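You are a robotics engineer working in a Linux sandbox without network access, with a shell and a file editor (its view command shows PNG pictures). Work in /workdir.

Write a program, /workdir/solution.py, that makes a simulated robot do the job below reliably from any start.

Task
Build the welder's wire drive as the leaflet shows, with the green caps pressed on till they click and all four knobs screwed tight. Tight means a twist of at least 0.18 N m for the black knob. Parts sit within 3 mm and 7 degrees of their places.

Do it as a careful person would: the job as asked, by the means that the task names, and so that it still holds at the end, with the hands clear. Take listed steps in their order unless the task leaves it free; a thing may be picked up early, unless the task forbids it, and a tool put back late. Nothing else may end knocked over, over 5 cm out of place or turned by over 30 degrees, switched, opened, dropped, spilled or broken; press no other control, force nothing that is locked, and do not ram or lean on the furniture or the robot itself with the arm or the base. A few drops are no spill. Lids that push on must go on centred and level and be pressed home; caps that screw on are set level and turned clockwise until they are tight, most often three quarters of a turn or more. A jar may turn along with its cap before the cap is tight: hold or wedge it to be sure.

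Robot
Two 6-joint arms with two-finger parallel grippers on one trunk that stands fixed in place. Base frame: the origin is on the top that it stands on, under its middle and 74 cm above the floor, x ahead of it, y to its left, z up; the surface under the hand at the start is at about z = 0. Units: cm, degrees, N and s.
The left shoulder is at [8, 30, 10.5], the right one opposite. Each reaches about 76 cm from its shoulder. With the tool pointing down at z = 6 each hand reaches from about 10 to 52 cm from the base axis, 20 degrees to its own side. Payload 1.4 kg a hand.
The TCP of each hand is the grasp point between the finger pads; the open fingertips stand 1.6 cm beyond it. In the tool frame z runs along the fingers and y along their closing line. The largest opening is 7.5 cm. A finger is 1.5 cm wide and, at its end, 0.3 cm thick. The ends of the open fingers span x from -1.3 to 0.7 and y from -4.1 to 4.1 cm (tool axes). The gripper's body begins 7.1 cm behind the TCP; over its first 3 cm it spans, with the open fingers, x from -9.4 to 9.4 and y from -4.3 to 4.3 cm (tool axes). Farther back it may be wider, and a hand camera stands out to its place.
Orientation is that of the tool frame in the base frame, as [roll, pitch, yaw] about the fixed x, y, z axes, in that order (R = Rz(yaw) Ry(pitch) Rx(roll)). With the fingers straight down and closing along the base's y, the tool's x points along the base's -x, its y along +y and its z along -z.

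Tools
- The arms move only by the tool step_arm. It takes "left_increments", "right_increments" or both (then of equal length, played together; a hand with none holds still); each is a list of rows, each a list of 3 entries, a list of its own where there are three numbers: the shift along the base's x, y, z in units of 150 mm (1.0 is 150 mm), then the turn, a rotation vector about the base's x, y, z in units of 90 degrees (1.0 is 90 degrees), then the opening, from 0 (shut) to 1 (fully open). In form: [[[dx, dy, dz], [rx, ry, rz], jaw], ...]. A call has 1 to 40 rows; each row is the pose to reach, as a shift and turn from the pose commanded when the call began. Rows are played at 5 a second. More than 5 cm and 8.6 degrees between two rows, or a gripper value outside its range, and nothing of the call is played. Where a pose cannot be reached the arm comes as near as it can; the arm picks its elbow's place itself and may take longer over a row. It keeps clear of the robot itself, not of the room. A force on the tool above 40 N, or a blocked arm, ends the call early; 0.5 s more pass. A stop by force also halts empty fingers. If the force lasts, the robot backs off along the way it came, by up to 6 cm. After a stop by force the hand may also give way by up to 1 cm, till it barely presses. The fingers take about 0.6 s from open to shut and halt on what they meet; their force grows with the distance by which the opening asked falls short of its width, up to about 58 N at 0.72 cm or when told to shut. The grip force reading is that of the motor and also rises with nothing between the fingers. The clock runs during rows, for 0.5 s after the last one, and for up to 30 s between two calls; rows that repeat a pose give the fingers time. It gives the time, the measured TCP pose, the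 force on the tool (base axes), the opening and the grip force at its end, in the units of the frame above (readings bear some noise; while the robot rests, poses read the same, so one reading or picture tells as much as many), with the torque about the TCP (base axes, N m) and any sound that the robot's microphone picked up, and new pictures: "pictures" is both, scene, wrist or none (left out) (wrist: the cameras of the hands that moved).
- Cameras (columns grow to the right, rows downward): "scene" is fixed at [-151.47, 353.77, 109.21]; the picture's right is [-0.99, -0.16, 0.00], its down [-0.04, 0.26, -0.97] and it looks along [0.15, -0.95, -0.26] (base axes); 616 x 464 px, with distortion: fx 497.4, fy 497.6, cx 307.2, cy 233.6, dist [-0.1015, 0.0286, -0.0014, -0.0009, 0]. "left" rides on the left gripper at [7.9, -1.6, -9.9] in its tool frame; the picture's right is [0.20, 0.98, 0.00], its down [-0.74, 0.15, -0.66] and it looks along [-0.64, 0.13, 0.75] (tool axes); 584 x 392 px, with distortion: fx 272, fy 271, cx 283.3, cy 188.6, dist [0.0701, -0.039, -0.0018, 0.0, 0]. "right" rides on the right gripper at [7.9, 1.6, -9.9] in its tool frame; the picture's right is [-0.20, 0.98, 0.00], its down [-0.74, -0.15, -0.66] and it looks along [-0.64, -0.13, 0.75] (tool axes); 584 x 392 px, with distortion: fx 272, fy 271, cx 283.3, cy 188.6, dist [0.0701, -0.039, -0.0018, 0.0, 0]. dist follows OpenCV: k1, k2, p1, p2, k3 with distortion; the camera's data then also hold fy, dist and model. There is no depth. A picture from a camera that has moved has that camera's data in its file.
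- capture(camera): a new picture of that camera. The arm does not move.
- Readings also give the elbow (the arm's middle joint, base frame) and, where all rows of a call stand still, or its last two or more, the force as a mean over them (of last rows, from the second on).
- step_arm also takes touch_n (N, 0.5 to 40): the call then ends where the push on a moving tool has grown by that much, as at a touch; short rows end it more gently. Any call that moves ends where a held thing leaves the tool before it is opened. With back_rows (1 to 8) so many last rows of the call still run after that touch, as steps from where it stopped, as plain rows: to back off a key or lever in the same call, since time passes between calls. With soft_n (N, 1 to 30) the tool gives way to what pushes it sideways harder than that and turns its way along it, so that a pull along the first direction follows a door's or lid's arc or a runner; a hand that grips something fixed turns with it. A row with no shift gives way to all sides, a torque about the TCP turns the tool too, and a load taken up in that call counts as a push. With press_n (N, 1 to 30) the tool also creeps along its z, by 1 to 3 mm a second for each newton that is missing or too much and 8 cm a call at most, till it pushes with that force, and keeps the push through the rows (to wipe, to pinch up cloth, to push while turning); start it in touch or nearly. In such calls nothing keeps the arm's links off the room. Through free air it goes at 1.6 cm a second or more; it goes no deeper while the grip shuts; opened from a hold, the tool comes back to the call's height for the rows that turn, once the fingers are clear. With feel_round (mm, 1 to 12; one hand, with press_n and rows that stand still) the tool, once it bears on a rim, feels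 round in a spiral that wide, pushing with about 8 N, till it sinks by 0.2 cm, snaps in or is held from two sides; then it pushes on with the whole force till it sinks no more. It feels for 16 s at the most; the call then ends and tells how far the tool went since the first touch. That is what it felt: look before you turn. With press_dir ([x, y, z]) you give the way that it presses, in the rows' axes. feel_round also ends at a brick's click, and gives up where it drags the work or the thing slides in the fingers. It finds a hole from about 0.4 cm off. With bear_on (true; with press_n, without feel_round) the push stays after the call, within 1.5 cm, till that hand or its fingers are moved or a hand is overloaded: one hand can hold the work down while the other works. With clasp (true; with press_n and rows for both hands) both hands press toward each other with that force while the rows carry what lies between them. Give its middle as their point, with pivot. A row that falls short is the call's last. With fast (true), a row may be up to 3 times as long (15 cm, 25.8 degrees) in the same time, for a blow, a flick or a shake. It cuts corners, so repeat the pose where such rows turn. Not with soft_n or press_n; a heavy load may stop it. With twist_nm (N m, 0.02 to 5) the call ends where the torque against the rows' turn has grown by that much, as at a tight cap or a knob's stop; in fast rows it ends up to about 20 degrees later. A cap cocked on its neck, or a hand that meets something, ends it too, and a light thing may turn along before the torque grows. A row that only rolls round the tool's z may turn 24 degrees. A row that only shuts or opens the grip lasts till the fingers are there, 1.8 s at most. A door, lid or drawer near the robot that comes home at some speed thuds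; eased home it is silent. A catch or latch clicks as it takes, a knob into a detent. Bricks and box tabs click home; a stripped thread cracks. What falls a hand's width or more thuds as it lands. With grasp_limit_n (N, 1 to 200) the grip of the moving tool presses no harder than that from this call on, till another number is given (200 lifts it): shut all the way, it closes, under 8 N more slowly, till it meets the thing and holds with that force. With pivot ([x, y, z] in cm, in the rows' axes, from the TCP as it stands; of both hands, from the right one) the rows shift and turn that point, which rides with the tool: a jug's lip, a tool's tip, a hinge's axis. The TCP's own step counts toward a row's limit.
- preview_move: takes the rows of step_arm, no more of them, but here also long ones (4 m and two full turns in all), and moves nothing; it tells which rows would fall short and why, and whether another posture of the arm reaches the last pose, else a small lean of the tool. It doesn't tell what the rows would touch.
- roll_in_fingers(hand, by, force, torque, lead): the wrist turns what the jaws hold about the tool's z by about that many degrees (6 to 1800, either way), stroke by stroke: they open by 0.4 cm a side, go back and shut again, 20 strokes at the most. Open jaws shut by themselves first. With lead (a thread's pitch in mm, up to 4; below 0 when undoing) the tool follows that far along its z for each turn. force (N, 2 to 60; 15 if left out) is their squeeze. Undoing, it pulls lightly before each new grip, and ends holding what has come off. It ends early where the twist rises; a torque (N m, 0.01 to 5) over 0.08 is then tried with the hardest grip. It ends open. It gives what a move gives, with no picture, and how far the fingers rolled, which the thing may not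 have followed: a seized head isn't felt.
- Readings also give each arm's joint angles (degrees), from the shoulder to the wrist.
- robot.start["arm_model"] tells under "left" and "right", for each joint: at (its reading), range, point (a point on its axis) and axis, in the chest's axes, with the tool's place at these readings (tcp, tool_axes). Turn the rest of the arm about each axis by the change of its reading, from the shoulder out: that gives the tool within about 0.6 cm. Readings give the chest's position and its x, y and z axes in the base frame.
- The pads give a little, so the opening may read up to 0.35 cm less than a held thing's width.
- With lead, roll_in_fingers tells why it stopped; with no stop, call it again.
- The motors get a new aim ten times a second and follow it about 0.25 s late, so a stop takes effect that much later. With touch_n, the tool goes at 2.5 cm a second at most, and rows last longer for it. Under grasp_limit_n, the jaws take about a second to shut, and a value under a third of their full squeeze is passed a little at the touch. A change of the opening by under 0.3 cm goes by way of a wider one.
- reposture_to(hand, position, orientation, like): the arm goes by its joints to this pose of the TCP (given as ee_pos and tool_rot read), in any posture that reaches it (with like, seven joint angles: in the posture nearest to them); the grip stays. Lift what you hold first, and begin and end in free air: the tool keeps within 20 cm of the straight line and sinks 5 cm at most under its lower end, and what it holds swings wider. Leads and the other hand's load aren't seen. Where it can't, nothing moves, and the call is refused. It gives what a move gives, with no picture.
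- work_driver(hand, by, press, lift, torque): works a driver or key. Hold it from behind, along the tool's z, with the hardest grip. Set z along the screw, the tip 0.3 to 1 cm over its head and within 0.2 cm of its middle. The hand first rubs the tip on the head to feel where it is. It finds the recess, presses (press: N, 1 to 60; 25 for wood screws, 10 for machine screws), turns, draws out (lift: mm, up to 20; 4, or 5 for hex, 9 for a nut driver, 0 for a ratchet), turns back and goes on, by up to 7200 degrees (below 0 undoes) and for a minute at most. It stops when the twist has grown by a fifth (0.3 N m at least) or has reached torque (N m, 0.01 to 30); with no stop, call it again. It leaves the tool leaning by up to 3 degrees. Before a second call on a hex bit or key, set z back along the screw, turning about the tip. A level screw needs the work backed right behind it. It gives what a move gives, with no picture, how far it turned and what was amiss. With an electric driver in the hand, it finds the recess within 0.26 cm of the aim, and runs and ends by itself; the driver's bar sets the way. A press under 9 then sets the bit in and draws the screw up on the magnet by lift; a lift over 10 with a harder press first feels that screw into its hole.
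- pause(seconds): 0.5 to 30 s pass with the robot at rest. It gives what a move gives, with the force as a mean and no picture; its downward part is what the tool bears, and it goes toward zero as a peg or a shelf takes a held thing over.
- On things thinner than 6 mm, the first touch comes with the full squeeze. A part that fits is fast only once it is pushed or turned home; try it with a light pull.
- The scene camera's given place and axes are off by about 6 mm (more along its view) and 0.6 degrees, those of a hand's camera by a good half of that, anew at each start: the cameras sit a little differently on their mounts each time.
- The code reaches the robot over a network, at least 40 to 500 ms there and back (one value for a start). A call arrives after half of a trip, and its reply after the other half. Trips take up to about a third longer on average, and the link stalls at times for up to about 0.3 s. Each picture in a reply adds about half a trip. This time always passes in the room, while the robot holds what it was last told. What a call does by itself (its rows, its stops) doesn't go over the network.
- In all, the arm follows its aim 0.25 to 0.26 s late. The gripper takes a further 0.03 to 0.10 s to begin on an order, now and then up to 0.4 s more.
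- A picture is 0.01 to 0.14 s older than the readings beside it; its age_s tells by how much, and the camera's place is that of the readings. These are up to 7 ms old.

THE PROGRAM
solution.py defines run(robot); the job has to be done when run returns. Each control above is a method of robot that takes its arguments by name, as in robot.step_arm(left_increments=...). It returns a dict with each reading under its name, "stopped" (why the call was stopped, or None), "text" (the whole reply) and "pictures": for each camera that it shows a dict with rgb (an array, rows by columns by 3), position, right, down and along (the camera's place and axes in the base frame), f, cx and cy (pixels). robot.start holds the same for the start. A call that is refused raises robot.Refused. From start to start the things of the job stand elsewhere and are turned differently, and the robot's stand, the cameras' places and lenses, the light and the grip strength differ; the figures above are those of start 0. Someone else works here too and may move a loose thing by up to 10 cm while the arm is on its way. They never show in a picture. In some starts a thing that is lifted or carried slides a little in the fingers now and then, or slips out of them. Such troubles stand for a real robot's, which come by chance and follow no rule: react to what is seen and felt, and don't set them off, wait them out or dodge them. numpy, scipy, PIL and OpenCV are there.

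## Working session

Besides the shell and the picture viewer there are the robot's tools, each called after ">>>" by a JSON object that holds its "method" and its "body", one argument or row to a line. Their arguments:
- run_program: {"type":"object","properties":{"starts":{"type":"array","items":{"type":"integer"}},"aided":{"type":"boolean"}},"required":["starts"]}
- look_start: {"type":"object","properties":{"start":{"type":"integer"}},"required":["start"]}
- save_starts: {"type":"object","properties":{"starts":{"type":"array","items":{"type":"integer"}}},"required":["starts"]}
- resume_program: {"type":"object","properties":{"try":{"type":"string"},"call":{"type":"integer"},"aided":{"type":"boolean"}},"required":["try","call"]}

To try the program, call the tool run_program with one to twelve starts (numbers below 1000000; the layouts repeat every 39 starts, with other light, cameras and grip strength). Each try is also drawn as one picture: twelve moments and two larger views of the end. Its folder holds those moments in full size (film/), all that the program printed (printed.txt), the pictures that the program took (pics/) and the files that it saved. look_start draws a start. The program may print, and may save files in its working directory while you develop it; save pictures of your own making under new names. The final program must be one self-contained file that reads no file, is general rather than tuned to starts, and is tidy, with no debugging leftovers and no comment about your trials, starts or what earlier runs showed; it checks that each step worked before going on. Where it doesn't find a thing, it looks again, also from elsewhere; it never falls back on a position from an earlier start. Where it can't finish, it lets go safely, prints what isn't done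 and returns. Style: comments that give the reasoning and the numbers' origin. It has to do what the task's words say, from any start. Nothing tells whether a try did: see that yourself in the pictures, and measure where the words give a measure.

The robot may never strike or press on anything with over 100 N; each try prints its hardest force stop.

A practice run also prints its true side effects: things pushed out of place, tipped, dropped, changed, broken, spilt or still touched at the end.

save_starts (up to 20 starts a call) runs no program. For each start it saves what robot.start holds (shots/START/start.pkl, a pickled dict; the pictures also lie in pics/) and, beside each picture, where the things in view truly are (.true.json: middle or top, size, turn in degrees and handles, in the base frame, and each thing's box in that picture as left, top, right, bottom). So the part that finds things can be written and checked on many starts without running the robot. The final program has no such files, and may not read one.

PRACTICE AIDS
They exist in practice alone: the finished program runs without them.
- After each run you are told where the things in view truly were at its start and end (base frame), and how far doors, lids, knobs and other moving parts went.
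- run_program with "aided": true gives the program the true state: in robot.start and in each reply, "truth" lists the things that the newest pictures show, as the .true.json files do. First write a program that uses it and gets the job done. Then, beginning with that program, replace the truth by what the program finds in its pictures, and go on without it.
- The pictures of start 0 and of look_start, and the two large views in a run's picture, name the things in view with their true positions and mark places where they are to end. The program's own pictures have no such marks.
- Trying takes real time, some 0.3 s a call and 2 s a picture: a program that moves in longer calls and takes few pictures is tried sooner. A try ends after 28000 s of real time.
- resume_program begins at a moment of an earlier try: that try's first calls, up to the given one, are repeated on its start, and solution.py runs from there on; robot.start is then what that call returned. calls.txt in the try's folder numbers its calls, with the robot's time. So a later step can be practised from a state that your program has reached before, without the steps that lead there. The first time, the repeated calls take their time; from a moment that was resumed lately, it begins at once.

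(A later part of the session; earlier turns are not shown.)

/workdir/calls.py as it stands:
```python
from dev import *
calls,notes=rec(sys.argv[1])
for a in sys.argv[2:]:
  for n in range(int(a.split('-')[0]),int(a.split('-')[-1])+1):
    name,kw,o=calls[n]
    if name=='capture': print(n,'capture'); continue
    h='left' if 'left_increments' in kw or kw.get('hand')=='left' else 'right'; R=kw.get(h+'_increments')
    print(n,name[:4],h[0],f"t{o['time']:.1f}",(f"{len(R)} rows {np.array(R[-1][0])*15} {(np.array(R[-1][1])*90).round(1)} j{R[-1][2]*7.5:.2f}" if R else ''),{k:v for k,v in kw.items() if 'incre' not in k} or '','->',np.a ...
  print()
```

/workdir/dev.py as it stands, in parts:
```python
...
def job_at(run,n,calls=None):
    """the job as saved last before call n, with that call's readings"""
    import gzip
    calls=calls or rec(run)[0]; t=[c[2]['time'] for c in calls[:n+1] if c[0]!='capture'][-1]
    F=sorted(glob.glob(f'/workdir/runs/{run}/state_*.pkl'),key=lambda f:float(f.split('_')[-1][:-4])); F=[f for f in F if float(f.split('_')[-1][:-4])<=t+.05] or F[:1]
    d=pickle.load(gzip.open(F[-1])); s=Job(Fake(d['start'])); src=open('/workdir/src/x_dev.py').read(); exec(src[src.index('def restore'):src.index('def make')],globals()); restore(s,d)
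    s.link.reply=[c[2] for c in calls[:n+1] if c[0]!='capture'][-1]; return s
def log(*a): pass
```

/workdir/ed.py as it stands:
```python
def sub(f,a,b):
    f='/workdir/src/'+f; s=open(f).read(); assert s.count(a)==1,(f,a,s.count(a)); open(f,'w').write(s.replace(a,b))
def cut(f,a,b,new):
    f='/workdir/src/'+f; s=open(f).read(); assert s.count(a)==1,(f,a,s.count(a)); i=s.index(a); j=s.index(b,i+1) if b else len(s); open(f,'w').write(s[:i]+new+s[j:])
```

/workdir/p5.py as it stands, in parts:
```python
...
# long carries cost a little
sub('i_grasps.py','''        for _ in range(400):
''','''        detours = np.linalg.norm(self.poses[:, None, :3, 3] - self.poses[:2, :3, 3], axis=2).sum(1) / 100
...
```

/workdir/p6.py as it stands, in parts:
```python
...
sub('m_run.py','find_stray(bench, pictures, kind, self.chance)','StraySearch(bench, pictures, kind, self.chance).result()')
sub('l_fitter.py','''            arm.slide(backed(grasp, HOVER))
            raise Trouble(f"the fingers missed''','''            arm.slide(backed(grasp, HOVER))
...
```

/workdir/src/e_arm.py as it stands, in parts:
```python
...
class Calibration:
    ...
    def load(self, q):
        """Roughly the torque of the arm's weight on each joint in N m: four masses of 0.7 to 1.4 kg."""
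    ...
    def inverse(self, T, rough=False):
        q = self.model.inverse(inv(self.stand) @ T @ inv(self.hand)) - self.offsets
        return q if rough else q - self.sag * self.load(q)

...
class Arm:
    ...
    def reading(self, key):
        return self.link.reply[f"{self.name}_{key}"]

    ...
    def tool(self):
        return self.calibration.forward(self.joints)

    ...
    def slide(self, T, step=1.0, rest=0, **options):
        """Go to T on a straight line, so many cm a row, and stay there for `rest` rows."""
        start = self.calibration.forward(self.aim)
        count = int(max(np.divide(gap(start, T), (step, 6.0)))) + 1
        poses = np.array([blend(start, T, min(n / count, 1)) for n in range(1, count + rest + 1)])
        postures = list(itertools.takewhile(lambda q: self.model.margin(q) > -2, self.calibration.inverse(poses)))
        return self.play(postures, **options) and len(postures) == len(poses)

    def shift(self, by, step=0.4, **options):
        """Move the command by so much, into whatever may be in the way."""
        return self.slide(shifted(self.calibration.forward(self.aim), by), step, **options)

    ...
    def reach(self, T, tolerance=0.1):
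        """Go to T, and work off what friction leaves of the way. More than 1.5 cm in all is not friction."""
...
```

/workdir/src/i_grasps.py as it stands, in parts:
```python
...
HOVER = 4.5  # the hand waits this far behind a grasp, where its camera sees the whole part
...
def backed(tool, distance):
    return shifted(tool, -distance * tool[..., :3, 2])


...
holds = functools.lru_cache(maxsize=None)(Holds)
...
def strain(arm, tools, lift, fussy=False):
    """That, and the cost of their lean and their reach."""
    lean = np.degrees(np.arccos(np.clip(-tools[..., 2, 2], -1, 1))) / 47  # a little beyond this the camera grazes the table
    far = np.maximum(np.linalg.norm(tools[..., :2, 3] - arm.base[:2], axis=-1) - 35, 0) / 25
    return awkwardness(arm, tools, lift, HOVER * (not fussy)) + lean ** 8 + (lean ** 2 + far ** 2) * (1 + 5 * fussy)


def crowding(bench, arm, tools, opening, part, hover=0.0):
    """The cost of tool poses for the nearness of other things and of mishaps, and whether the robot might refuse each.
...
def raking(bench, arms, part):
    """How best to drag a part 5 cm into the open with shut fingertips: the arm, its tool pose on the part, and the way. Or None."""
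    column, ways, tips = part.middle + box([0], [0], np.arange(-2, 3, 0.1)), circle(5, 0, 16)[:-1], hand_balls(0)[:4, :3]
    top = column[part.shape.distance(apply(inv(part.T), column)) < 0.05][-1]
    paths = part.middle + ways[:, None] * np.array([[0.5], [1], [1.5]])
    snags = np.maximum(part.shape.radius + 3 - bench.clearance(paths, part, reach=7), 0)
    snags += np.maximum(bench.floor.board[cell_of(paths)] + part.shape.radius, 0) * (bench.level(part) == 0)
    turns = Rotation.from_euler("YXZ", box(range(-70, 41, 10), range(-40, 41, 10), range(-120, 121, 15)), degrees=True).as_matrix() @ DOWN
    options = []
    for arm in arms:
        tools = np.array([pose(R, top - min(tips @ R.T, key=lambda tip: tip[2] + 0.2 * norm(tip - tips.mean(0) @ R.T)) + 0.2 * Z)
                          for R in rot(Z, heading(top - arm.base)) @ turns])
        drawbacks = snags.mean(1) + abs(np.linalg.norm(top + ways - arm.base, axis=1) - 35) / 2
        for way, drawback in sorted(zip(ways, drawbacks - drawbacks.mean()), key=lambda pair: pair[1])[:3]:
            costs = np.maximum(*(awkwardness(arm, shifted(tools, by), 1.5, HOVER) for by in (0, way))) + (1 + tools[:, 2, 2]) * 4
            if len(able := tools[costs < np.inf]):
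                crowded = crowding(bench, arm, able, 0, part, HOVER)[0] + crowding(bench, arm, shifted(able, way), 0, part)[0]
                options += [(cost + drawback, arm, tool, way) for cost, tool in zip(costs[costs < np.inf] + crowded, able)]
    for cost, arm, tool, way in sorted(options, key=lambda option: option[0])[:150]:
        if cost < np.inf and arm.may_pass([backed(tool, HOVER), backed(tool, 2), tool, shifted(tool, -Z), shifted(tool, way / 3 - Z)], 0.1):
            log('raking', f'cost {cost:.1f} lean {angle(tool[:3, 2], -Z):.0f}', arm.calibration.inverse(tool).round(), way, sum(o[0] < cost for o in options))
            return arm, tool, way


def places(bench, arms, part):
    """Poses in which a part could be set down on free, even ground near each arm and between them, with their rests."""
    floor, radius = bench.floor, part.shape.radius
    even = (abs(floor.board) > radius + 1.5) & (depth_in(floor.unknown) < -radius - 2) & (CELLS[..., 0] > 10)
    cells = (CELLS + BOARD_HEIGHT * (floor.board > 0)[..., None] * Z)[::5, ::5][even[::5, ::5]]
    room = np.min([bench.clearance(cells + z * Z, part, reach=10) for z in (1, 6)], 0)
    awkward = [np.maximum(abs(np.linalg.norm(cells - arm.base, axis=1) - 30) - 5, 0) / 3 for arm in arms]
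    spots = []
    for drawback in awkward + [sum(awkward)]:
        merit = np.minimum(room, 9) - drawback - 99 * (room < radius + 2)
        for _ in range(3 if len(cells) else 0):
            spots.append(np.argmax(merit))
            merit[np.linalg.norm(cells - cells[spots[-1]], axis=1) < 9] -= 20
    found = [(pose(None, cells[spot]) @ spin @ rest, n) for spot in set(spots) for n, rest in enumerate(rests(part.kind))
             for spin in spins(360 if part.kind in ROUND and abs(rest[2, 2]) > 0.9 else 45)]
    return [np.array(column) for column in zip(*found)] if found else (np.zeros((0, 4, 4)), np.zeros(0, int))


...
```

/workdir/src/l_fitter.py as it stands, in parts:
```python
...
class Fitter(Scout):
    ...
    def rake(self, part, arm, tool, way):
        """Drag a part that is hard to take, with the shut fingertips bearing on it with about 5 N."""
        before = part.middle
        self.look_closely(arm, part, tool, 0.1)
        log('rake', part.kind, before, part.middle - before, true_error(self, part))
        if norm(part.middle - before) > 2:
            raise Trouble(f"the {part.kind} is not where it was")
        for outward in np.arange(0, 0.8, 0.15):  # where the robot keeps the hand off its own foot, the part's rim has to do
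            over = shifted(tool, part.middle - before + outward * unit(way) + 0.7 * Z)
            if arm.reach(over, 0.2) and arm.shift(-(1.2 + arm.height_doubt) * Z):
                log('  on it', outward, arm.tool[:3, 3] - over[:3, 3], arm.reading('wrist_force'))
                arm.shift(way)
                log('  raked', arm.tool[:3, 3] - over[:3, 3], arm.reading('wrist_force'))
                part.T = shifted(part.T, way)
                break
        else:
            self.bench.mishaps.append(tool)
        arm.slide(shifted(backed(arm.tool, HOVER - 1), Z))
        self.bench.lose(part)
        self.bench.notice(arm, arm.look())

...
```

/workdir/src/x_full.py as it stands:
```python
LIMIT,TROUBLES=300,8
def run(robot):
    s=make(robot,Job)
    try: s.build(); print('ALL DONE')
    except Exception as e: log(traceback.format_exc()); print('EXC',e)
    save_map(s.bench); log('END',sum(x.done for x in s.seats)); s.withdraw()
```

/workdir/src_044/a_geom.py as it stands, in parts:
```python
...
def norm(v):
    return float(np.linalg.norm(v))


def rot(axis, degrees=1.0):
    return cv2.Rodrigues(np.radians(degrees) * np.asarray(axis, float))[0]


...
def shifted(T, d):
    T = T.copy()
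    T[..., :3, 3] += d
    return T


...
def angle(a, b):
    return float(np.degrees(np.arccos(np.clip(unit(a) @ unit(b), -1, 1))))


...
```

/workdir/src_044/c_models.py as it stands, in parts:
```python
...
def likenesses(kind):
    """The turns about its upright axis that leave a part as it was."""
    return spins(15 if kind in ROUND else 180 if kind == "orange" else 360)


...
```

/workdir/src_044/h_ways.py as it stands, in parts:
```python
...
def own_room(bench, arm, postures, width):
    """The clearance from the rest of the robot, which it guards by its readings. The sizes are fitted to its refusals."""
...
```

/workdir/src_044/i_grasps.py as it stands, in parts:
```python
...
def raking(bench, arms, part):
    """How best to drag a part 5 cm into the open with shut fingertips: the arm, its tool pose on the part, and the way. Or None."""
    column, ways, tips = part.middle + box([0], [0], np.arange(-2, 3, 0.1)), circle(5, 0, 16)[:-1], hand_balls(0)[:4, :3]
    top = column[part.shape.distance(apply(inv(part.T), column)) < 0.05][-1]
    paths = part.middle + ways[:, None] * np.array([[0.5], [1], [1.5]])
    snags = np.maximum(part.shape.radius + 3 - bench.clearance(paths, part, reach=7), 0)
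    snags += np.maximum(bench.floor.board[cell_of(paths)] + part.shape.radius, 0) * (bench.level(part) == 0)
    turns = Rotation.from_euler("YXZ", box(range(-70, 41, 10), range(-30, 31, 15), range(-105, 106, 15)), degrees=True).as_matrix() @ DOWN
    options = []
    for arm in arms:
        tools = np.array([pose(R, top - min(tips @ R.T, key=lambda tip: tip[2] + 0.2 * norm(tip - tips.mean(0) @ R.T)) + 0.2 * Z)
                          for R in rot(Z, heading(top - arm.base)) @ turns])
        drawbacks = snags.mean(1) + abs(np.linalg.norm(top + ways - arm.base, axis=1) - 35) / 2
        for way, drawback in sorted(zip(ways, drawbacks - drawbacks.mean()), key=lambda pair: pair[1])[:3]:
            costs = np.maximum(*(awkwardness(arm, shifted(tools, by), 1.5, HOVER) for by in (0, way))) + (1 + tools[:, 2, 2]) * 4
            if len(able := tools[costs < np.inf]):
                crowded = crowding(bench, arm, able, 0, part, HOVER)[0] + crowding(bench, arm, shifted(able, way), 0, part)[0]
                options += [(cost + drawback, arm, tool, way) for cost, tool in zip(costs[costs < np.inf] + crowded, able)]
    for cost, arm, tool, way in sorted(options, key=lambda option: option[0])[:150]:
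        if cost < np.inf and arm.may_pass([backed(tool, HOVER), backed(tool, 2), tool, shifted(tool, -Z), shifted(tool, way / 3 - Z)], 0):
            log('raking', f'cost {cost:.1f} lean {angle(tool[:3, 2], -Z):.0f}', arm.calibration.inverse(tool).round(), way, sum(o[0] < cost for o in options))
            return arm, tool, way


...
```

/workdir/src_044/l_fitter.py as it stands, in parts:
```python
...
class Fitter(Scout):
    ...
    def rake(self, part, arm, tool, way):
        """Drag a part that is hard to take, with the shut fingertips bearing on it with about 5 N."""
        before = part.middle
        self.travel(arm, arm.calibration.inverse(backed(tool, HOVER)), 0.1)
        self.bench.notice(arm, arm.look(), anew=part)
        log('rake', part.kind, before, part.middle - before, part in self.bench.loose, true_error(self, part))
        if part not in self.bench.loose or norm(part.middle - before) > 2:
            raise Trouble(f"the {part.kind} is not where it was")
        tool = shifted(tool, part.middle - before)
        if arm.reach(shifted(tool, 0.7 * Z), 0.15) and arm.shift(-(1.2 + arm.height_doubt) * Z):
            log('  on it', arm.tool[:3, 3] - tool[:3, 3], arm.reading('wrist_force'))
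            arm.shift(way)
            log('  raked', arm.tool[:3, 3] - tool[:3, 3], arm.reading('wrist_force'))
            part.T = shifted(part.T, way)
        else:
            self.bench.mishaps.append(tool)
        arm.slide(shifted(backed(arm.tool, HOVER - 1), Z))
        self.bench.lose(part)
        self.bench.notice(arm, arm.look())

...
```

```bash
cd /workdir && grep -v "stroke\|twist\|down \|  body\|STATE" runs/045_start167/log.txt | cut -c1-220 | head -60
```

```text
0 674s c1 SURVEY ['right'] [] 5 0
2 704s c18 TROUBLE there is no way to take the cap
6 738s c37 raking cost 8.0 lean 31 [-42. -13. 145.  72.  85. -97.] [ 3.54 -3.54  0.  ] 33
8 748s c38 rake cap [ 14.21 -37.18   0.64] [-0.16 -0.   -0.  ] 
9 750s c38    >> None | right hand out of reach, approached as far as the arm can: row 4 (row 4: the arm would meet the robot's body; short by 0.4 cm and 0.0 degrees)
11 752s c38   on it 0.15 [-0.19  0.1  -0.51] [2.5, -1.2, 10.9]
12 755s c38   raked [ 3.41 -3.04 -1.46] [-1.2, 2.5, 0.3]
20 792s c59 raking cost 8.8 lean 40 [ -44.   -8.  144.   76.   80. -109.] [ 3.54 -3.54  0.  ] 34
22 798s c60 TROUBLE the cap is not where it was
25 841s c76 raking cost 10.3 lean 41 [ -54.   -1.  140.   74.   84. -103.] [-0. -5.  0.] 84
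27 850s c77 rake cap [ 13.64 -38.16   0.51] [0.15 1.07 0.09] 
28 853s c77    >> None | right hand out of reach, approached as far as the arm can: row 5 (row 5: the arm would meet the robot's body; short by 1.2 cm and 0.0 degrees)
29 854s c77    >> None | right hand out of reach, approached as far as the arm can: row 1 (row 1: the arm would meet the robot's body; short by 0.8 cm and 1.0 degrees)
30 854s c77    >> None | right hand out of reach, approached as far as the arm can: row 1 (row 1: the arm would meet the robot's body; short by 0.7 cm and 1.0 degrees)
31 855s c77    >> None | right hand out of reach, approached as far as the arm can: row 1 (row 1: the arm would meet the robot's body; short by 0.6 cm and 1.0 degrees)
32 856s c77    >> None | right hand out of reach, approached as far as the arm can: row 1 (row 1: the arm would meet the robot's body; short by 0.6 cm and 1.0 degrees)
33 857s c77    >> None | right hand out of reach, approached as far as the arm can: row 1 (row 1: the arm would meet the robot's body; short by 0.4 cm and 1.0 degrees)
38 893s c96    >> None | right hand out of reach, approached as far as the arm can: row 2 (row 2: the arm would meet the robot's body; short by 0.6 cm and 5.0 degrees)
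41 901s c100 TROUBLE there is no way to take the cap
46 942s c121 TROUBLE there is no way to take the cap
49 978s c142 TROUBLE there is no way to take the cap
49 978s c142 Traceback (most recent call last):
  File "solution.py", line 2584, in run
    try: s.build(); print('ALL DONE')
         ~~~~~~~^^
  File "solution.py", line 2479, in build
    save_state(self)
    ~~~~~~~~~~^^^^^^
  File "solution.py", line 2560, in save_state
    b=s.bench; parts=b.loose+b.built; SPY.pace()
                                      ~~~~~~~~^^
  File "solution.py", line 2536, in pace
    if s.last['time']-s.r.start['time']>LIMIT or open('log.txt').read().count('TROUBLE')>TROUBLES: raise RuntimeError('dev limit')
                                                                                                   ^^^^^^^^^^^^^^^^^^^^^^^^^^^^^^^
RuntimeError: dev limit

49 978s c142 END 15
```

```bash
cd /workdir; python calls.py 045_start167 9-15 | cut -c1-220; RAW=1 python see.py 045_start167 8 14 22 27
```

```text
9 step r t749.8 5 rows [-1.55  1.89 -3.15] [ 0.1 -0.1  0. ] j0.10  -> [ 10.55 -38.41   3.34] [ 156.5    6.9 -128. ] w 0.0 11.0 F [0.0, -0.8, 0.5] [-0.02, 0.01, -0.01] 
10 step r t750.8 2 rows [-0.03  0.25 -0.66] [ 0.2 -0.2  0.3] j0.10  -> [ 10.52 -38.17   2.64] [ 156.6    7.3 -128. ] w 0.0 11.5 F [-0.9, -0.9, 0.3] [-0.01, 0.03, 0.01] 
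11 step r t752.2 4 rows [ 0.   -0.01 -1.31] [0. 0. 0.] j0.10  -> [ 10.31 -38.05   2.12] [ 155.7    7.  -128.5] w 0.0 11.5 F [2.5, -1.2, 10.9] [0.09, 0.04, -0.04] 
12 step r t755.3 13 rows [ 3.32 -3.75 -0.03] [-0.1  0.1 -0. ] j0.10  -> [ 13.74 -41.42   1.15] [ 156.2    8.  -127.9] w 0.0 11.4 F [-1.2, 2.5, 0.3] [-0.01, -0.19, 0.1] 
13 step r t756.9 5 rows [ 0.95 -1.01  3.82] [ 0.9 -0.3 -0.2] j0.10  -> [ 14.87 -42.74   4.85] [ 156.2    8.2 -128.5] w 0.0 12.2 F [1.8, 1.3, -3.6] [-0.04, -0.06, -0.06] 
14 capture
15 step r t770.1 1 rows [0. 0. 0.] [ 0. -0. -0.] j3.30  -> [ 14.92 -42.75   4.91] [ 156.5    8.2 -128.3] w 3.29 0.0 F [-1.3, 0.3, -0.6] [0.01, 0.0, -0.02] 
```

View /workdir/pics/m.png

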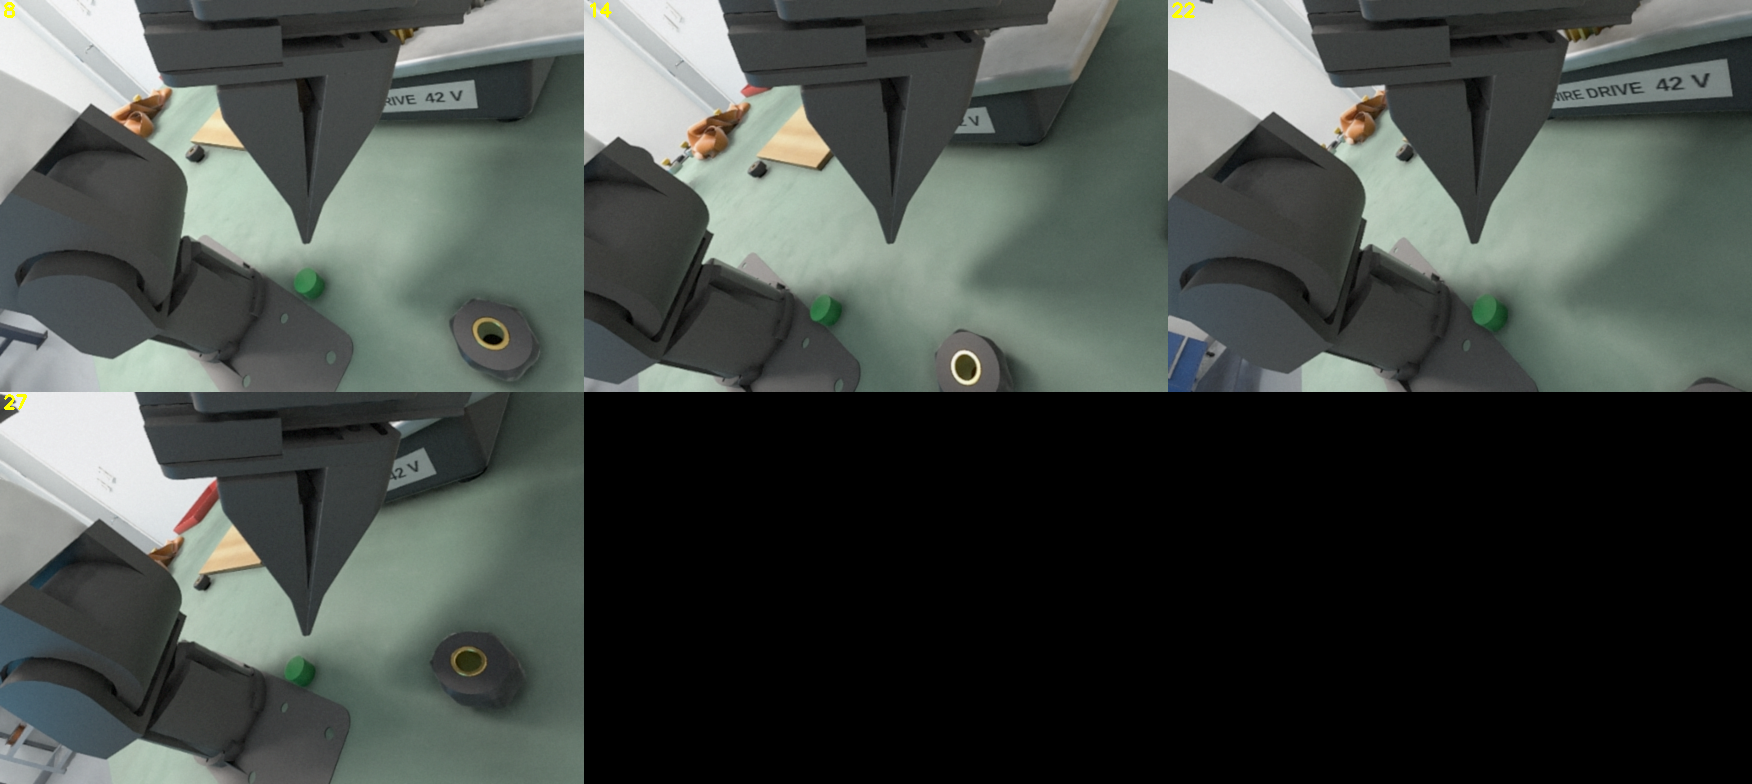

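```bash
cd /workdir && for r in runs/*_start11 runs/*_start50 runs/*_start128; do echo $r $(tail -1 $r/log.txt | cut -c1-60); grep "approach cap\|SURVEY" $r/log.txt | head -6 | cut -c1-150; done; ls shots | tr '\n' ' '; python - <<'E'
import json,glob
for f in glob.glob('/workdir/shots/11/pics/*.true.json'):
    d=json.load(open(f)); d=d if isinstance(d,list) else d.get('things',d)
    print(f,[ (t['name'],t.get('centre')) for t in d if 'cap' in t['name']])
E
```

```text
runs/*_start11
runs/022_start50 483 823s c91 END 15
26 76s c13 SURVEY ['right'] [] 20 13
439 739s c68 approach cap [ 45.77 -71.76   1.62] 0 right cost 4.5 lean 15 score 6.2 [0.28 0.15] False TRUE [ 0.01  0.53 -0.02] tilt 0 yaw 157.0
runs/023_start50
runs/024_start50 17 798s c61 END 14
0 702s c1 SURVEY ['right'] ['cap'] 5 0
14 777s c49 approach cap [ 13.82 -37.55   0.66] 0 right cost 32.4 lean 38 score 7.5 [1.26 1.59] True TRUE [0.09 0.46 0.04] tilt 0 yaw 16.0
runs/025_start50 22 777s c41 END 14
0 702s c1 SURVEY ['right'] ['cap'] 5 0
runs/026_start50 25 797s c60 END 14
0 702s c1 SURVEY ['right'] ['cap'] 5 0
4 731s c23 approach cap [ 13.95 -37.14   0.67] 0 right cost 40.7 lean 19 score 5.6 [0.12 1.21] True TRUE [-0.05  0.05  0.03] tilt 0 yaw 16.0
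11 747s c30 approach cap [ 13.96 -37.11   0.66] 0 right cost 30.8 lean 19 score 7.6 [0.42 0.15] True TRUE [-0.05  0.03  0.04] tilt 0 yaw 16.0
21 786s c55 approach cap [ 13.96 -37.18   0.68] 0 right cost 61.3 lean 19 score 7.6 [0.15 0.46] True TRUE [-0.06  0.09  0.02] tilt 0 yaw 16.0
runs/027_start50 204 1076s c35 set down [ 27.77 -61.87 3.26] [-0.41 0.04
0 702s c1 SURVEY ['right'] ['cap'] 5 0
2 711s c6 approach cap [ 13.91 -37.19   0.68] 0 right cost 17.8 lean 19 score 6.2 [0.17 0.24] True TRUE [-0.01  0.1   0.02] tilt 0 yaw 16.0
8 732s c21 approach cap [ 14.03 -37.18   0.66] 0 right cost 25.9 lean 19 score 11.4 [0.11 0.52] True TRUE [-0.12  0.1   0.04] tilt 0 yaw 16.0
18 751s c24 approach cap [ 45.92 -72.78   0.97] 0 right cost 9.0 lean 29 score 6.4 [1.11 6.27] False TRUE [-0.09  1.55  0.63] tilt 0 yaw 157.0
20 754s c26 approach cap [ 46.03 -72.2    1.47] 0 right cost 8.1 lean 15 score 10.8 [0.72 6.27] False TRUE [-0.23  0.97  0.13] tilt 0 yaw 157.0
24 761s c27 approach cap [ 44.53 -70.75   1.34] 0 right cost 5.1 lean 22 score 11.8 [2.09 0.01] False TRUE [ 1.22 -0.53  0.26] tilt 0 yaw 157.0
runs/028_start50 25 950s c73 END 14
0 702s c1 SURVEY ['right'] ['cap'] 5 0
20 918s c64 approach cap [ 13.99 -37.15   0.68] 0 right cost 17.2 lean 19 score 9.6 [0.34 0.57] True TRUE [-0.09  0.06  0.02] tilt 0 yaw 16.0
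runs/029_start50 1 706s c2 True [-48. 7. 140. 64. 89. -41.] lean 38 own 0
runs/030_start50 42 1044s c84 END 14
0 702s c1 SURVEY ['right'] ['cap'] 5 0
10 839s c37 approach cap [ 13.89 -37.08   0.67] 0 right cost 20.4 lean 19 score 8.5 [0.19 0.21] True TRUE [ 0.01 -0.01  0.03] tilt 0 yaw 16.0
21 949s c64 approach cap [ 13.94 -37.07   0.69] 0 right cost 18.4 lean 19 score 7.7 [0.76 0.07] True TRUE [-0.04 -0.01  0.01] tilt 0 yaw 16.0
26 986s c75 approach cap [ 14.01 -37.23   0.64] 0 right cost 38.6 lean 38 score 9.8 [0.18 0.02] True TRUE [-0.11  0.15  0.06] tilt 0 yaw 16.0
35 1034s c84 approach cap [ 14.06 -37.23   0.72] 0 right cost 45.1 lean 38 score 9.2 [0.09 0.04] True TRUE [-0.15  0.14 -0.02] tilt 0 yaw 16.0
runs/031_start50 154 1122s c64 END 16
0 702s c1 SURVEY ['right'] ['cap'] 5 0
6 805s c26 approach cap [ 13.88 -37.11   0.69] 0 right cost 20.4 lean 19 score 6.5 [0.19 0.89] True TRUE [0.02 0.02 0.01] tilt 0 yaw 16.0
15 861s c43 approach cap [ 14.01 -37.13   0.67] 0 right cost 18.7 lean 19 score 8.2 [0.36 0.01] True TRUE [-0.11  0.04  0.03] tilt 0 yaw 16.0
20 902s c52 approach cap [ 14.01 -37.29   0.68] 0 right cost 39.5 lean 38 score 9.8 [0.16 0.41] True TRUE [-0.1   0.21  0.02] tilt 0 yaw 16.0
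40 941s c54 approach cap [ 28.33 -62.29   1.76] 1 right cost 6.9 lean 45 score 8.4 [ 0.5  30.68] True TRUE [-0.07 -0.03 -0.06] tilt 90 yaw -20.0
42 948s c55 approach cap [ 28.62 -62.33   1.61] 1 right cost 11.6 lean 45 score 8.4 [0.34 0.98] True TRUE [-0.36  0.02  0.09] tilt 90 yaw -20.0
runs/034_start128 537 1014s c375 >> None | right hand out of reach, approac
54 162s c32 SURVEY ['right'] ['roller'] 20 27
runs/036_start128 90 863s c68 END 15
0 620s c2 SURVEY ['right'] [] 8 0
57 734s c25 approach cap [ 46.38 -71.68   1.77] 0 right cost 4.9 lean 23 score 10.9 [0.38 1.26] False 
0 1 10 11 12 13 14 15 16 17 18 19 2 20 21 22 23 24 25 26 27 28 29 3 30 31 32 33 34 35 36 37 38 39 4 5 6 7 8 9 /workdir/shots/11/pics/000_scene.true.json []
/workdir/shots/11/pics/000_right.true.json []
/workdir/shots/11/pics/000_left.true.json []tail: cannot open 'runs/*_start11/log.txt' for reading: No such file or directory
grep: runs/*_start11/log.txt: No such file or directory
```

```bash
cd /workdir && sed -n 1,178p src/c_models.py | cut -c1-200; grep -A3 "^20 902s" runs/031_start50/log.txt | cut -c1-200; cat src/x_guard.py
```

```text
# ----------------------------------------------------------------------------
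# The gripper, measured from its outline in the hand cameras. The left one mirrors the right.
# ----------------------------------------------------------------------------
BLADE = np.vstack([box((-0.43, 0.63), (0, 0.26), [1.4]), box((-1.53, 0.62), (0, 0.48), [0.24]),
                   box((-2.46, 0.6), (0, 0.71), [-1.15])])
HEEL = np.vstack([BLADE[-4:], (-6.34, 0.35, -4.74), (-4.6, 2.2, -5.5), (-5.1, 1, -6.5)])
FINGERS = {
    1: [BLADE, np.vstack([HEEL, (0.61, 2.51, -5.5), (0.62, 0.43, -6.23), box((-5.1, 0.62), [2.49], [-6.23])]),
        box((-8, -2.8), (0, 2.5), (-7.8, -6.8))],
    -1: [BLADE, np.vstack([HEEL, (0.58, 2.33, -5), (0.36, 0.43, -6.93), box((-5.1, 0.36), [2.52], [-6.93])]),
         box((-1.79, 0.64), (-3.53, 1), (-7.3, -6.46))]}
RAIL = box((-8, 0.23), (-3.61, 3.61), (-9.7, -7.22))
TIP = 1.55  # the fingers touch things a little beyond their outline
COARSE = 19


@functools.lru_cache(maxsize=None)
def gripper(width, mirror):
    """The fingers at an opening, with their rail. Black on black, they show only in outline."""
    solids = [(solid + width / 2 * Y) * [1, side, 1] for side in FINGERS for solid in FINGERS[side]]
    shape = Shape([solid * [1, mirror, 1] for solid in solids + [RAIL]], step=0.3)
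    shape.sharp[:] = False
    return shape


@functools.lru_cache(maxsize=None)
def hand_balls(width, mirror=0):
    """The whole hand as balls (x, y, z, radius): fine ones on the blades, then COARSE ones behind. Found by touching the table."""
    finger = []
    for z in TIP - 0.14, 1.0, 0.55, 0, -0.7, -1.6, -2.8, -4.2, -5.8:
        radius = np.interp(z, (-5.5, -1.15, 1.4), (1.25, 0.36, 0.15))
        back = np.interp(z, (-4.74, -1.15, TIP), (-6.34, -2.46, -0.75))
        finger += [(x, width / 2 + radius, z, radius) for x in np.linspace(back + 1.4 * radius, 0.65 - radius, 4)]
    heels = [(-8.8, side * (width / 2 + 1.2), -6.3, 1.35) for side in (1, -1)]
    rail = [(x, y, -8.3, 1.6) for x in (-7.9, -5.6, -3.2, -0.9) for y in (-2.9, 0, 2.9)]
    motor = [(-4.4, 0, z, 3.1) for z in (-12, -16)]
    camera = [(8.3, 1.7 * mirror, -10.9, 1.8), (5, mirror, -12, 1.6), (1.5, 0, -12.5, 1.6)]
    return np.vstack([finger, np.array(finger) * [1, -1, 1, 1], heels, rail, motor, camera])


# ----------------------------------------------------------------------------
# The drive's body, measured in pictures. Its frame: the middle of the plate's top, x to the back.
# ----------------------------------------------------------------------------
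PLATE_HEIGHT = 6.2
DRIVE_POST, PIVOT_POST, PINION_POST = np.array([(-2.44, 3.6, 0), (3.96, 8.21, 0), (-4.96, 0, 0)])
TENSIONER_FRAME, OUTER_FRAME, MIDDLE_FRAME = np.array([(4.68, 3.6, 0), (-0.54, 8, 0), (-0.54, 0, 0)])
ARM_HEADING = -123.0
SHOULDER, POST_TOP, PINION_POST_TOP = 2.55, 3.64, 2.21
THREAD_START, THREAD_END = 3.08, 2.36  # a knob slips down to the first height and is tight at the second


def ledge(half_length, inner, height):
    """A bar along x at y = inner, whose top slopes inward as a lead-in."""
    return np.vstack([box((-half_length, half_length), [inner], (0, height - 0.16)),
                      box((-half_length, half_length), [inner + 0.27], (0, height))])


def frame(at, half_x, half_y, height):
    bars = [ledge(half_x, half_y - 0.27, height), ledge(half_y, half_x - 0.27, height)]
    return [apply(pose(rot(Z, 90 * n), at), bars[n % 2]) for n in range(4)]


def body_solids():
    side = frame(OUTER_FRAME, 0.95, 1.35, 0.72) + frame(TENSIONER_FRAME, 1.67, 1.16, 0.46)
    for post in DRIVE_POST, PIVOT_POST:
        side += [rod(0.485, 0, SHOULDER, post), rod(0.37, SHOULDER, POST_TOP, post)]
    for turn in 0, 180:
        stop = pose(rot(Z, ARM_HEADING), PIVOT_POST) @ pose(rot(Z, turn), 2.2 * X)
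        side.append(apply(stop, ledge(0.4, 0.9, 0.52)))
    middle = [box((-7.96, 7.94), (-10.45, 10.45), (-0.81, -0.1)), rod(0.485, 0, PINION_POST_TOP, PINION_POST)]
    return middle + frame(MIDDLE_FRAME, 0.95, 1.05, 0.72) + side + [solid * [1, -1, 1] for solid in side]


BODY = Shape(body_solids(), step=0.4)
HOUSING = Shape([box((-6.4, 6.4), (-7.8, 7.8), (-PLATE_HEIGHT, -0.8)), rod(2.22, 6, 11.3, -3.47 * Z, X)], step=2)
BULK = Shape(BODY.solids[:1] + HOUSING.solids, step=2)


# ----------------------------------------------------------------------------
# The parts, measured likewise. Each stands upright on the origin, as it will sit on the body.
# ----------------------------------------------------------------------------
def bore(radius, top):
    return [(circle(radius, top), Z), (circle(radius, 0), -Z)]


def toothed(count, radius):
    root = radius - 0.31
    tooth = np.vstack([box([root - 0.04], (-0.18, 0.18), (0, 1.2)), box([radius], (-0.1, 0.1), (0, 1.2))])
    return [rod(root, 0, 1.2)] + [tooth @ rot(Z, 360 * n / count) for n in range(count)]


def nose(start, end, axis):
    return lathed([(0.28, start), (0.28, end - 0.4), (0.1, end)], 1.82 * Z, axis)


LOBES = (1.41, 1.32, 1.28, 1.32)  # a knob's radius, six times round
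SHAPES = {
    "gear": Shape(toothed(24, 2.54), bore(0.55, 1.2)),
    "pinion": Shape(toothed(20, 2.13) + [rod(1.09, 1.2, 2.37)], bore(0.56, 2.37)),
    "arm": Shape([rod(1.09, 0, 2.39), np.vstack([box([0.5], (-0.8, 0.8), (0, 1.15)), rod(0.8, 0, 1.15, 5.5 * X)]),
                  lathed([(0.4, 1.15), (0.4, 3.18), (0.31, 3.3)], 5.5 * X)], bore(0.57, 2.39)),
    "tensioner": Shape([box((-1.29, 1.29), (-0.78, 0.78), (0, 1.9)), rod(0.22, -2.54, -1.29, 0.72 * Z, X),
                        rod(0.48, 1.29, 2.4, 1.29 * Z, X), rod(0.74, 2.4, 3.12, 1.29 * Z, X)]),
    "yellow": Shape([box((-0.98, 0.98), (-0.59, 0.59), (0.03, 2.68)), rod(0.3, -1.58, -0.98, 1.82 * Z, X), nose(0.98, 2.42, X)]),
    "orange": Shape([box((-0.67, 0.67), (-0.59, 0.59), (0, 2.69)), nose(0.67, 1.48, X), nose(0.67, 1.48, -X)]),
    "steel": Shape([rod(1.84, 0.06, 0.48), rod(1.55, 0.1, 1.1), rod(1.84, 0.77, 1.18)], bore(0.56, 1.18)),
    "roller": Shape([rod(1.5, 0.05, 1.17)], bore(0.46, 1.17)),
    "cap": Shape([lathed([(0.8, 0.03), (0.8, 1.19), (0.4, 1.3)])], bore(0.4, 0)[1:]),
    "knob": Shape([rod(0.87, 0, 0.5), np.vstack([circle(radius, z)[:-1] for radius, z in (
        (1.21, 0.5), (LOBES, 0.68), (LOBES, 1.55), (1.21, 1.8))])], bore(0.41, 1.8) + bore(0.56, 1.8))}
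SHAPES["knob"].sharp &= abs(SHAPES["knob"].sides[..., 2]).max(0) > 0.99  # black lobes show only in outline

KIT = {"pinion": 1, "gear": 2, "arm": 2, "tensioner": 2, "yellow": 2, "orange": 1, "steel": 2, "roller": 2, "cap": 2, "knob": 4}
DISCS = ("gear", "steel", "roller")
BLACK = ("roller", "knob")
FASTENED = ("cap", "knob")
ROUND = (*DISCS, *FASTENED, "pinion")
# The sides that can face up when a part lies loose; the first is as it is built in.
UPS = {**{kind: [Z, Y] for kind in DISCS}, "pinion": [Z, Y, unit((0, 1.17, -1.04)), -Z], "cap": [Z, Y, -Z], "knob": [Z, Y, -Z],
       "orange": [Z, Y, -Z], "yellow": [Z, Y, -Y, -Z], "tensioner": [Z, Y, -Y, -Z], "arm": [Z, Y, -Y, -Z]}
# Where fingers may pinch: (point between them, closing line, width, that point's x on the pad and depth from the tip, cost).
# The heights keep the tips off the floor and above the frames. Pinches along x serve to right a lying part, and those
# that cost 3 only to get a part out of a tight spot.
PINCHES = {
    **{kind: [(z * Z, Y, width, (0, 0.35), cost) for z, cost in ((0.65, 0), (0.9, 0.4))]
       for kind, width in (("gear", 4.9), ("steel", 3.7), ("roller", 3.0))},
    "pinion": [(0.65 * Z, Y, 4.1, (0, 0.35), 0.1), (1.9 * Z, Y, 2.2, (0, 0.4), 0)],
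    "cap": [(0.8 * Z, Y, 1.6, (0, 0.45), 0), (0.9 * Z, Y, 1.6, (0, 0.35), 0.4), (0.5 * Z, Y, 1.6, (0, 0.3), 0.8),
            *((z * Z, rot(X, tilt) @ Y, 1.8, (0.3, 0.35), 3) for z in (0.45, 0.85) for tilt in range(-24, 25, 12))],
    "knob": [(1.1 * Z, Y, 2.8, (0, 0.6), 0), (1.1 * Z, Y, 2.8, (0, 0.35), 0.3)],
    "arm": [(1.9 * Z, rot(Z, turn) @ Y, 2.2, (0, 0.45), 0.3) for turn in range(18, 180, 18)] + [(1.5 * Z, Y, 2.2, (0, 0.7), 0)],
    **{kind: [(z * Z, Y, width, (0, 0.6), 0), (end, X, length, (-0.35, 0.42), 1.5), (end, X, length, (0.3, 0.28), 2.5)]
       for kind, z, width, end, length in (("tensioner", 1.5, 1.6, (0.33, 0, 0.85), 5.7), ("yellow", 1.9, 1.2, (0.48, 0, 1.86), 4.0),
                                           ("orange", 1.9, 1.2, (0, 0, 1.86), 3.0))}}
# More pinches of that last sort: (point, closing line, width).
MAKESHIFTS = {"yellow": [(0.65 * Z, X, 2.0), (1.35 * Z, Z, 2.7)], "orange": [(0.65 * Z, X, 1.4), (1.35 * Z, Z, 2.7)],
              "tensioner": [(0.95 * Z, Z, 1.9)], "cap": [(0.65 * Z, Z, 1.3)], "knob": [(0.9 * Z, Z, 1.8)],
              "arm": [((3.5, 0, 0.7), Y, 1.6), (1.2 * Z, Z, 2.4)] + [((5.5, 0, 2.7), line, 0.85) for line in circle(1, 0, 16)[:8]]}


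@functools.lru_cache(maxsize=None)
def rests(kind):
    """The part's poses at rest on the plane z = 0: on that face of its hull which brings its mass lowest."""
    shape = SHAPES[kind]
    mass = np.average([(s.min(0) + s.max(0)) / 2 for s in shape.solids], 0, [ConvexHull(s).volume for s in shape.solids])
    faces, poses = ConvexHull(shape.corners).equations, []
    for up in UPS[kind]:
        face = max(faces[faces[:, :3] @ up < -0.97], key=lambda face: face @ [*mass, 1])
        R = swing(up if kind in ROUND else -face[:3], Z)
        poses.append(pose(R, -R @ shape.middle * [1, 1, 0] - (shape.corners @ R[2]).min() * Z))
    return np.array(poses)


def spins(step, span=360):
    return np.array([pose(rot(Z, turn)) for turn in np.arange(0, span, step)])


def likenesses(kind):
    """The turns about its upright axis that leave a part as it was."""
    return spins(15 if kind in ROUND else 180 if kind == "orange" else 360)


def upside_down(kind, T):
    return turned(T, rot(T[:3, 0], 180), apply(T, SHAPES[kind].middle))


def either_way_up(kind, T):
    """The pose T and, for the kinds that look much the same that way, T upside down."""
    return [T] + [upside_down(kind, T)] * (kind in ("knob", "cap"))


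def nearest(kind, goal, T):
    """Of all poses in which such a part is at the goal, that nearest to T."""
    if kind in ROUND:
        return pose(swing(T[:3, 2], goal[:3, 2]) @ T[:3, :3], goal[:3, 3])
    return min(goal @ likenesses(kind), key=lambda like: gap(like, T)[1])
20 902s c52 approach cap [ 14.01 -37.29   0.68] 0 right cost 39.5 lean 38 score 9.8 [0.16 0.41] True TRUE [-0.1   0.21  0.02] tilt 0 yaw 16.0
26 911s c52   at grasp [ 0.38  0.12 -0.35]
28 914s c52    >> None | right hand out of reach, approached as far as the arm can: row 6 (row 6: the arm would meet the robot's body; short by 1.2 cm and 0.0 degrees)
29 914s c52   hold w 1.46 sup 0.57 0.58 [ 0.4  -0.08  0.11] [-0.89 -0.72  1.  ]
LIMIT,TROUBLES=3000,8
def run(robot):
    s=make(robot,Job); a=s.arms[0]; b=s.bench; cap=min([p for p in b.loose if p.kind=='cap'],key=lambda p:norm(p.middle-a.base)); rng=np.random.default_rng(0); out=[]
    s.travel(a,PARK,0.1)
    def ask(T,op):
        way=a.calibration.inverse(np.array([backed(T,7),T])); lead=np.linspace(a.aim,[way[0,0],0,100,70,90,way[0,5]],4)[1:]
        try: return SPY.preview_move(**a.rows([*lead,*way],op))['text']
        except SPY.Refused as e: return 'REF '+str(e)
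    P=[]
    while len(P)<700:
        R=rot(Z,heading(cap.middle-a.base))@Rotation.from_euler('YXZ',rng.uniform((-30,-60,-120),(60,60,120)),degrees=True).as_matrix()@DOWN
        T=pose(R,cap.middle+rng.uniform((-.3,-2,-.3),(1.2,2,.8))-TIP*R[:,2])
        if a.model.margin(a.calibration.inverse(np.array([T,backed(T,7)]))).min()>1 and a.bulk(a.calibration.inverse(T),0)[0][-COARSE:,2].min()>2.5: P.append(T)
    for T in P: out.append((0,0,T,a.calibration.inverse(T),ask(T,0)))
    ok=[o[2] for o in out if 'short' not in o[4]][:60]
    for T in ok: out.append((0,2.4,T,a.calibration.inverse(T),ask(T,2.4)))
    a.grip(2.4)
    for T in ok: out.append((2.4,2.4,T,a.calibration.inverse(T),ask(T,2.4)))
    pickle.dump((cap.middle,out),open('guard.pkl','wb'))
```

```bash
cd /workdir && python - <<'E'
from ed import *
sub('i_grasps.py','range(-40, 41, 10), range(-120, 121, 15)','range(-30, 31, 15), range(-105, 106, 15)')
cut('i_grasps.py','''                crowded = crowding(bench, arm, able, 0, part, HOVER)[0] +''','def places(','''                crowded, doubtful = crowding(bench, arm, able, 0, part, HOVER)
                costs = costs[costs < np.inf] + crowded + crowding(bench, arm, shifted(able, way), 0, part)[0] + drawback
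                options += [(cost, arm, tool, way) for cost, tool in zip(costs[~doubtful], able[~doubtful]) if cost < np.inf]
    log('raking', len(options))
    return min(options, key=lambda option: option[0])[1:] if options else None


''')
cut('l_fitter.py','        for outward in np.arange(0, 0.8','        arm.slide(shifted(backed(arm.tool, HOVER - 1), Z))','''        tool = shifted(tool, part.middle - before)
        if arm.reach(shifted(tool, 0.7 * Z), 0.15) and arm.shift(-(1.2 + arm.height_doubt) * Z):
            log('  on it', arm.tool[:3, 3] - tool[:3, 3], arm.reading('wrist_force'))
            arm.shift(way)
            log('  raked', arm.tool[:3, 3] - tool[:3, 3], arm.reading('wrist_force'))
            part.T = shifted(part.T, way / 2)
        else:
            self.bench.mishaps.append(tool)
''')
sub('c_models.py','''            *((z * Z, rot(X, tilt) @ Y, 1.8, (0.3, 0.35), 3) for z in (0.45, 0.85) for tilt in range(-24, 25, 12))],''',
'''            *((z * Z, rot(X, tilt) @ Y, 1.8, pad, cost) for z in (0.45, 0.85) for tilt in range(-24, 25, 12)
              for pad, cost in (((0.3, 0.35), 3), ((0.6, 0.1), 5)))],''')
sub('c_models.py','that cost 3 only','that cost 3 or more only')
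E
sed -i 's/^LIMIT,TROUBLES=.*/LIMIT,TROUBLES=200,8/' src/x_full.py; ./mk.sh src/x_full.py; cat > t90.py <<'E'
from dev import *
s=job_at('040_start167',443); bench=s.bench; arm=s.arms[0]; part=min([p for p in bench.loose if p.kind=='cap'],key=lambda p:norm(p.middle-arm.base))
H=holds('cap'); print(len(H.poses))
for c in 1,0.85,0.7:
  bench.caution=c; out=[]
  for h,w,r in zip(H.poses,H.widths,H.risks):
    tools=part.T@likenesses('cap')@h; st=strain(arm,tools,1); tools=tools[st<np.inf]; st=st[st<np.inf]
    if not len(tools) or h[2,2]>-0.48: continue
    cr=crowding(bench,arm,tools,w+0.8,part,HOVER)[0]; own=own_room(bench,arm,arm.calibration.inverse(tools),round(w+.8))
    out+=[(o,r,a+b,angle(T[:3,2],-Z),*arm.calibration.inverse(T).round()) for o,a,b,T in zip(own,st,cr,tools) if b<np.inf]
  print(c,len(out)); print(np.array(sorted(out,reverse=True)[:8]))
E
python t90.py
```

```text
1116
1 76
[[  0.89   3.    14.89  19.12 -40.   -16.   148.    60.    91.   -42.  ]
 [  0.82   3.    11.1   19.12 -40.   -17.   148.    61.    91.   -42.  ]
 [  0.75   5.     6.39  14.12 -55.   -22.   148.    60.    86.   -42.  ]
 [  0.73   5.     7.44  19.12 -49.   -15.   146.    61.    89.   -36.  ]
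 [  0.71   3.     7.3   19.12 -50.   -15.   147.    61.    89.   -37.  ]
 [  0.67   5.     6.25  14.12 -55.   -23.   148.    61.    86.   -42.  ]
 [  0.67   5.    11.38  32.43 -63.     2.   140.    63.    83.   -41.  ]
 [  0.57   5.    13.65  28.06 -58.    -5.   143.    62.    83.   -49.  ]]
0.85 95
[[  0.89   3.     9.33  19.12 -40.   -16.   148.    60.    91.   -42.  ]
 [  0.82   3.     6.61  19.12 -40.   -17.   148.    61.    91.   -42.  ]
 [  0.81   5.    11.25  32.43 -63.     3.   140.    62.    83.   -41.  ]
 [  0.75   5.     6.24  14.12 -55.   -22.   148.    60.    86.   -42.  ]
 [  0.73   5.     6.07  19.12 -49.   -15.   146.    61.    89.   -36.  ]
 [  0.71   3.     6.74  19.12 -50.   -15.   147.    61.    89.   -37.  ]
 [  0.67   5.     6.11  14.12 -55.   -23.   148.    61.    86.   -42.  ]
 [  0.67   5.     9.87  32.43 -63.     2.   140.    63.    83.   -41.  ]]
0.7 112
[[  1.16   5.     7.52  19.12 -39.   -16.   148.    60.    90.   -41.  ]
 [  1.12   5.     4.95  19.12 -39.   -16.   147.    62.    90.   -41.  ]
 [  0.89   3.     8.35  19.12 -40.   -16.   148.    60.    91.   -42.  ]
 [  0.82   3.     5.72  19.12 -40.   -17.   148.    61.    91.   -42.  ]
 [  0.81   5.    10.78  32.43 -63.     3.   140.    62.    83.   -41.  ]
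 [  0.77   5.    11.73  37.71 -70.     9.   137.    64.    83.   -34.  ]
 [  0.75   5.     6.15  14.12 -55.   -22.   148.    60.    86.   -42.  ]
 [  0.73   5.     5.58  19.12 -49.   -15.   146.    61.    89.   -36.  ]]
```

```bash
cd /workdir && sed -i 's/((0.6, 0.1), 5)/((-0.3, 0.1), 5)/' src/c_models.py && python t90.py
```

```text
1112
1 52
[[  0.89   3.    14.89  19.12 -40.   -16.   148.    60.    91.   -42.  ]
 [  0.82   3.    11.1   19.12 -40.   -17.   148.    61.    91.   -42.  ]
 [  0.71   3.     7.3   19.12 -50.   -15.   147.    61.    89.   -37.  ]
 [  0.54   3.    14.25  19.12 -50.   -15.   147.    59.    89.   -37.  ]
 [  0.51   3.     9.95  14.12 -56.   -23.   149.    60.    86.   -42.  ]
 [  0.42   3.    13.38  32.43 -64.     1.   141.    63.    84.   -41.  ]
 [  0.4    3.     6.99  14.12 -56.   -23.   148.    61.    86.   -42.  ]
 [  0.33   3.    13.87  28.06 -59.    -5.   144.    62.    84.   -49.  ]]
0.85 66
[[  0.89   3.     9.33  19.12 -40.   -16.   148.    60.    91.   -42.  ]
 [  0.82   3.     6.61  19.12 -40.   -17.   148.    61.    91.   -42.  ]
 [  0.71   3.     6.74  19.12 -50.   -15.   147.    61.    89.   -37.  ]
 [  0.58   3.    14.81  32.43 -64.     2.   141.    62.    84.   -41.  ]
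 [  0.54   3.    11.78  19.12 -50.   -15.   147.    59.    89.   -37.  ]
 [  0.51   3.     9.86  14.12 -56.   -23.   149.    60.    86.   -42.  ]
 [  0.42   3.    11.54  32.43 -64.     1.   141.    63.    84.   -41.  ]
 [  0.4    3.     6.9   14.12 -56.   -23.   148.    61.    86.   -42.  ]]
0.7 80
[[  0.89   3.     8.35  19.12 -40.   -16.   148.    60.    91.   -42.  ]
 [  0.82   3.     5.72  19.12 -40.   -17.   148.    61.    91.   -42.  ]
 [  0.71   3.     6.46  19.12 -50.   -15.   147.    61.    89.   -37.  ]
 [  0.7    3.    16.91  32.43 -53.     2.   142.    62.    86.   -45.  ]
 [  0.67   5.     9.96  25.35 -46.    -8.   145.    61.    92.   -34.  ]
 [  0.58   3.    14.5   32.43 -64.     2.   141.    62.    84.   -41.  ]
 [  0.55   5.     9.04  25.35 -46.    -8.   145.    62.    92.   -34.  ]
 [  0.54   3.    11.09  19.12 -50.   -15.   147.    59.    89.   -37.  ]]
```

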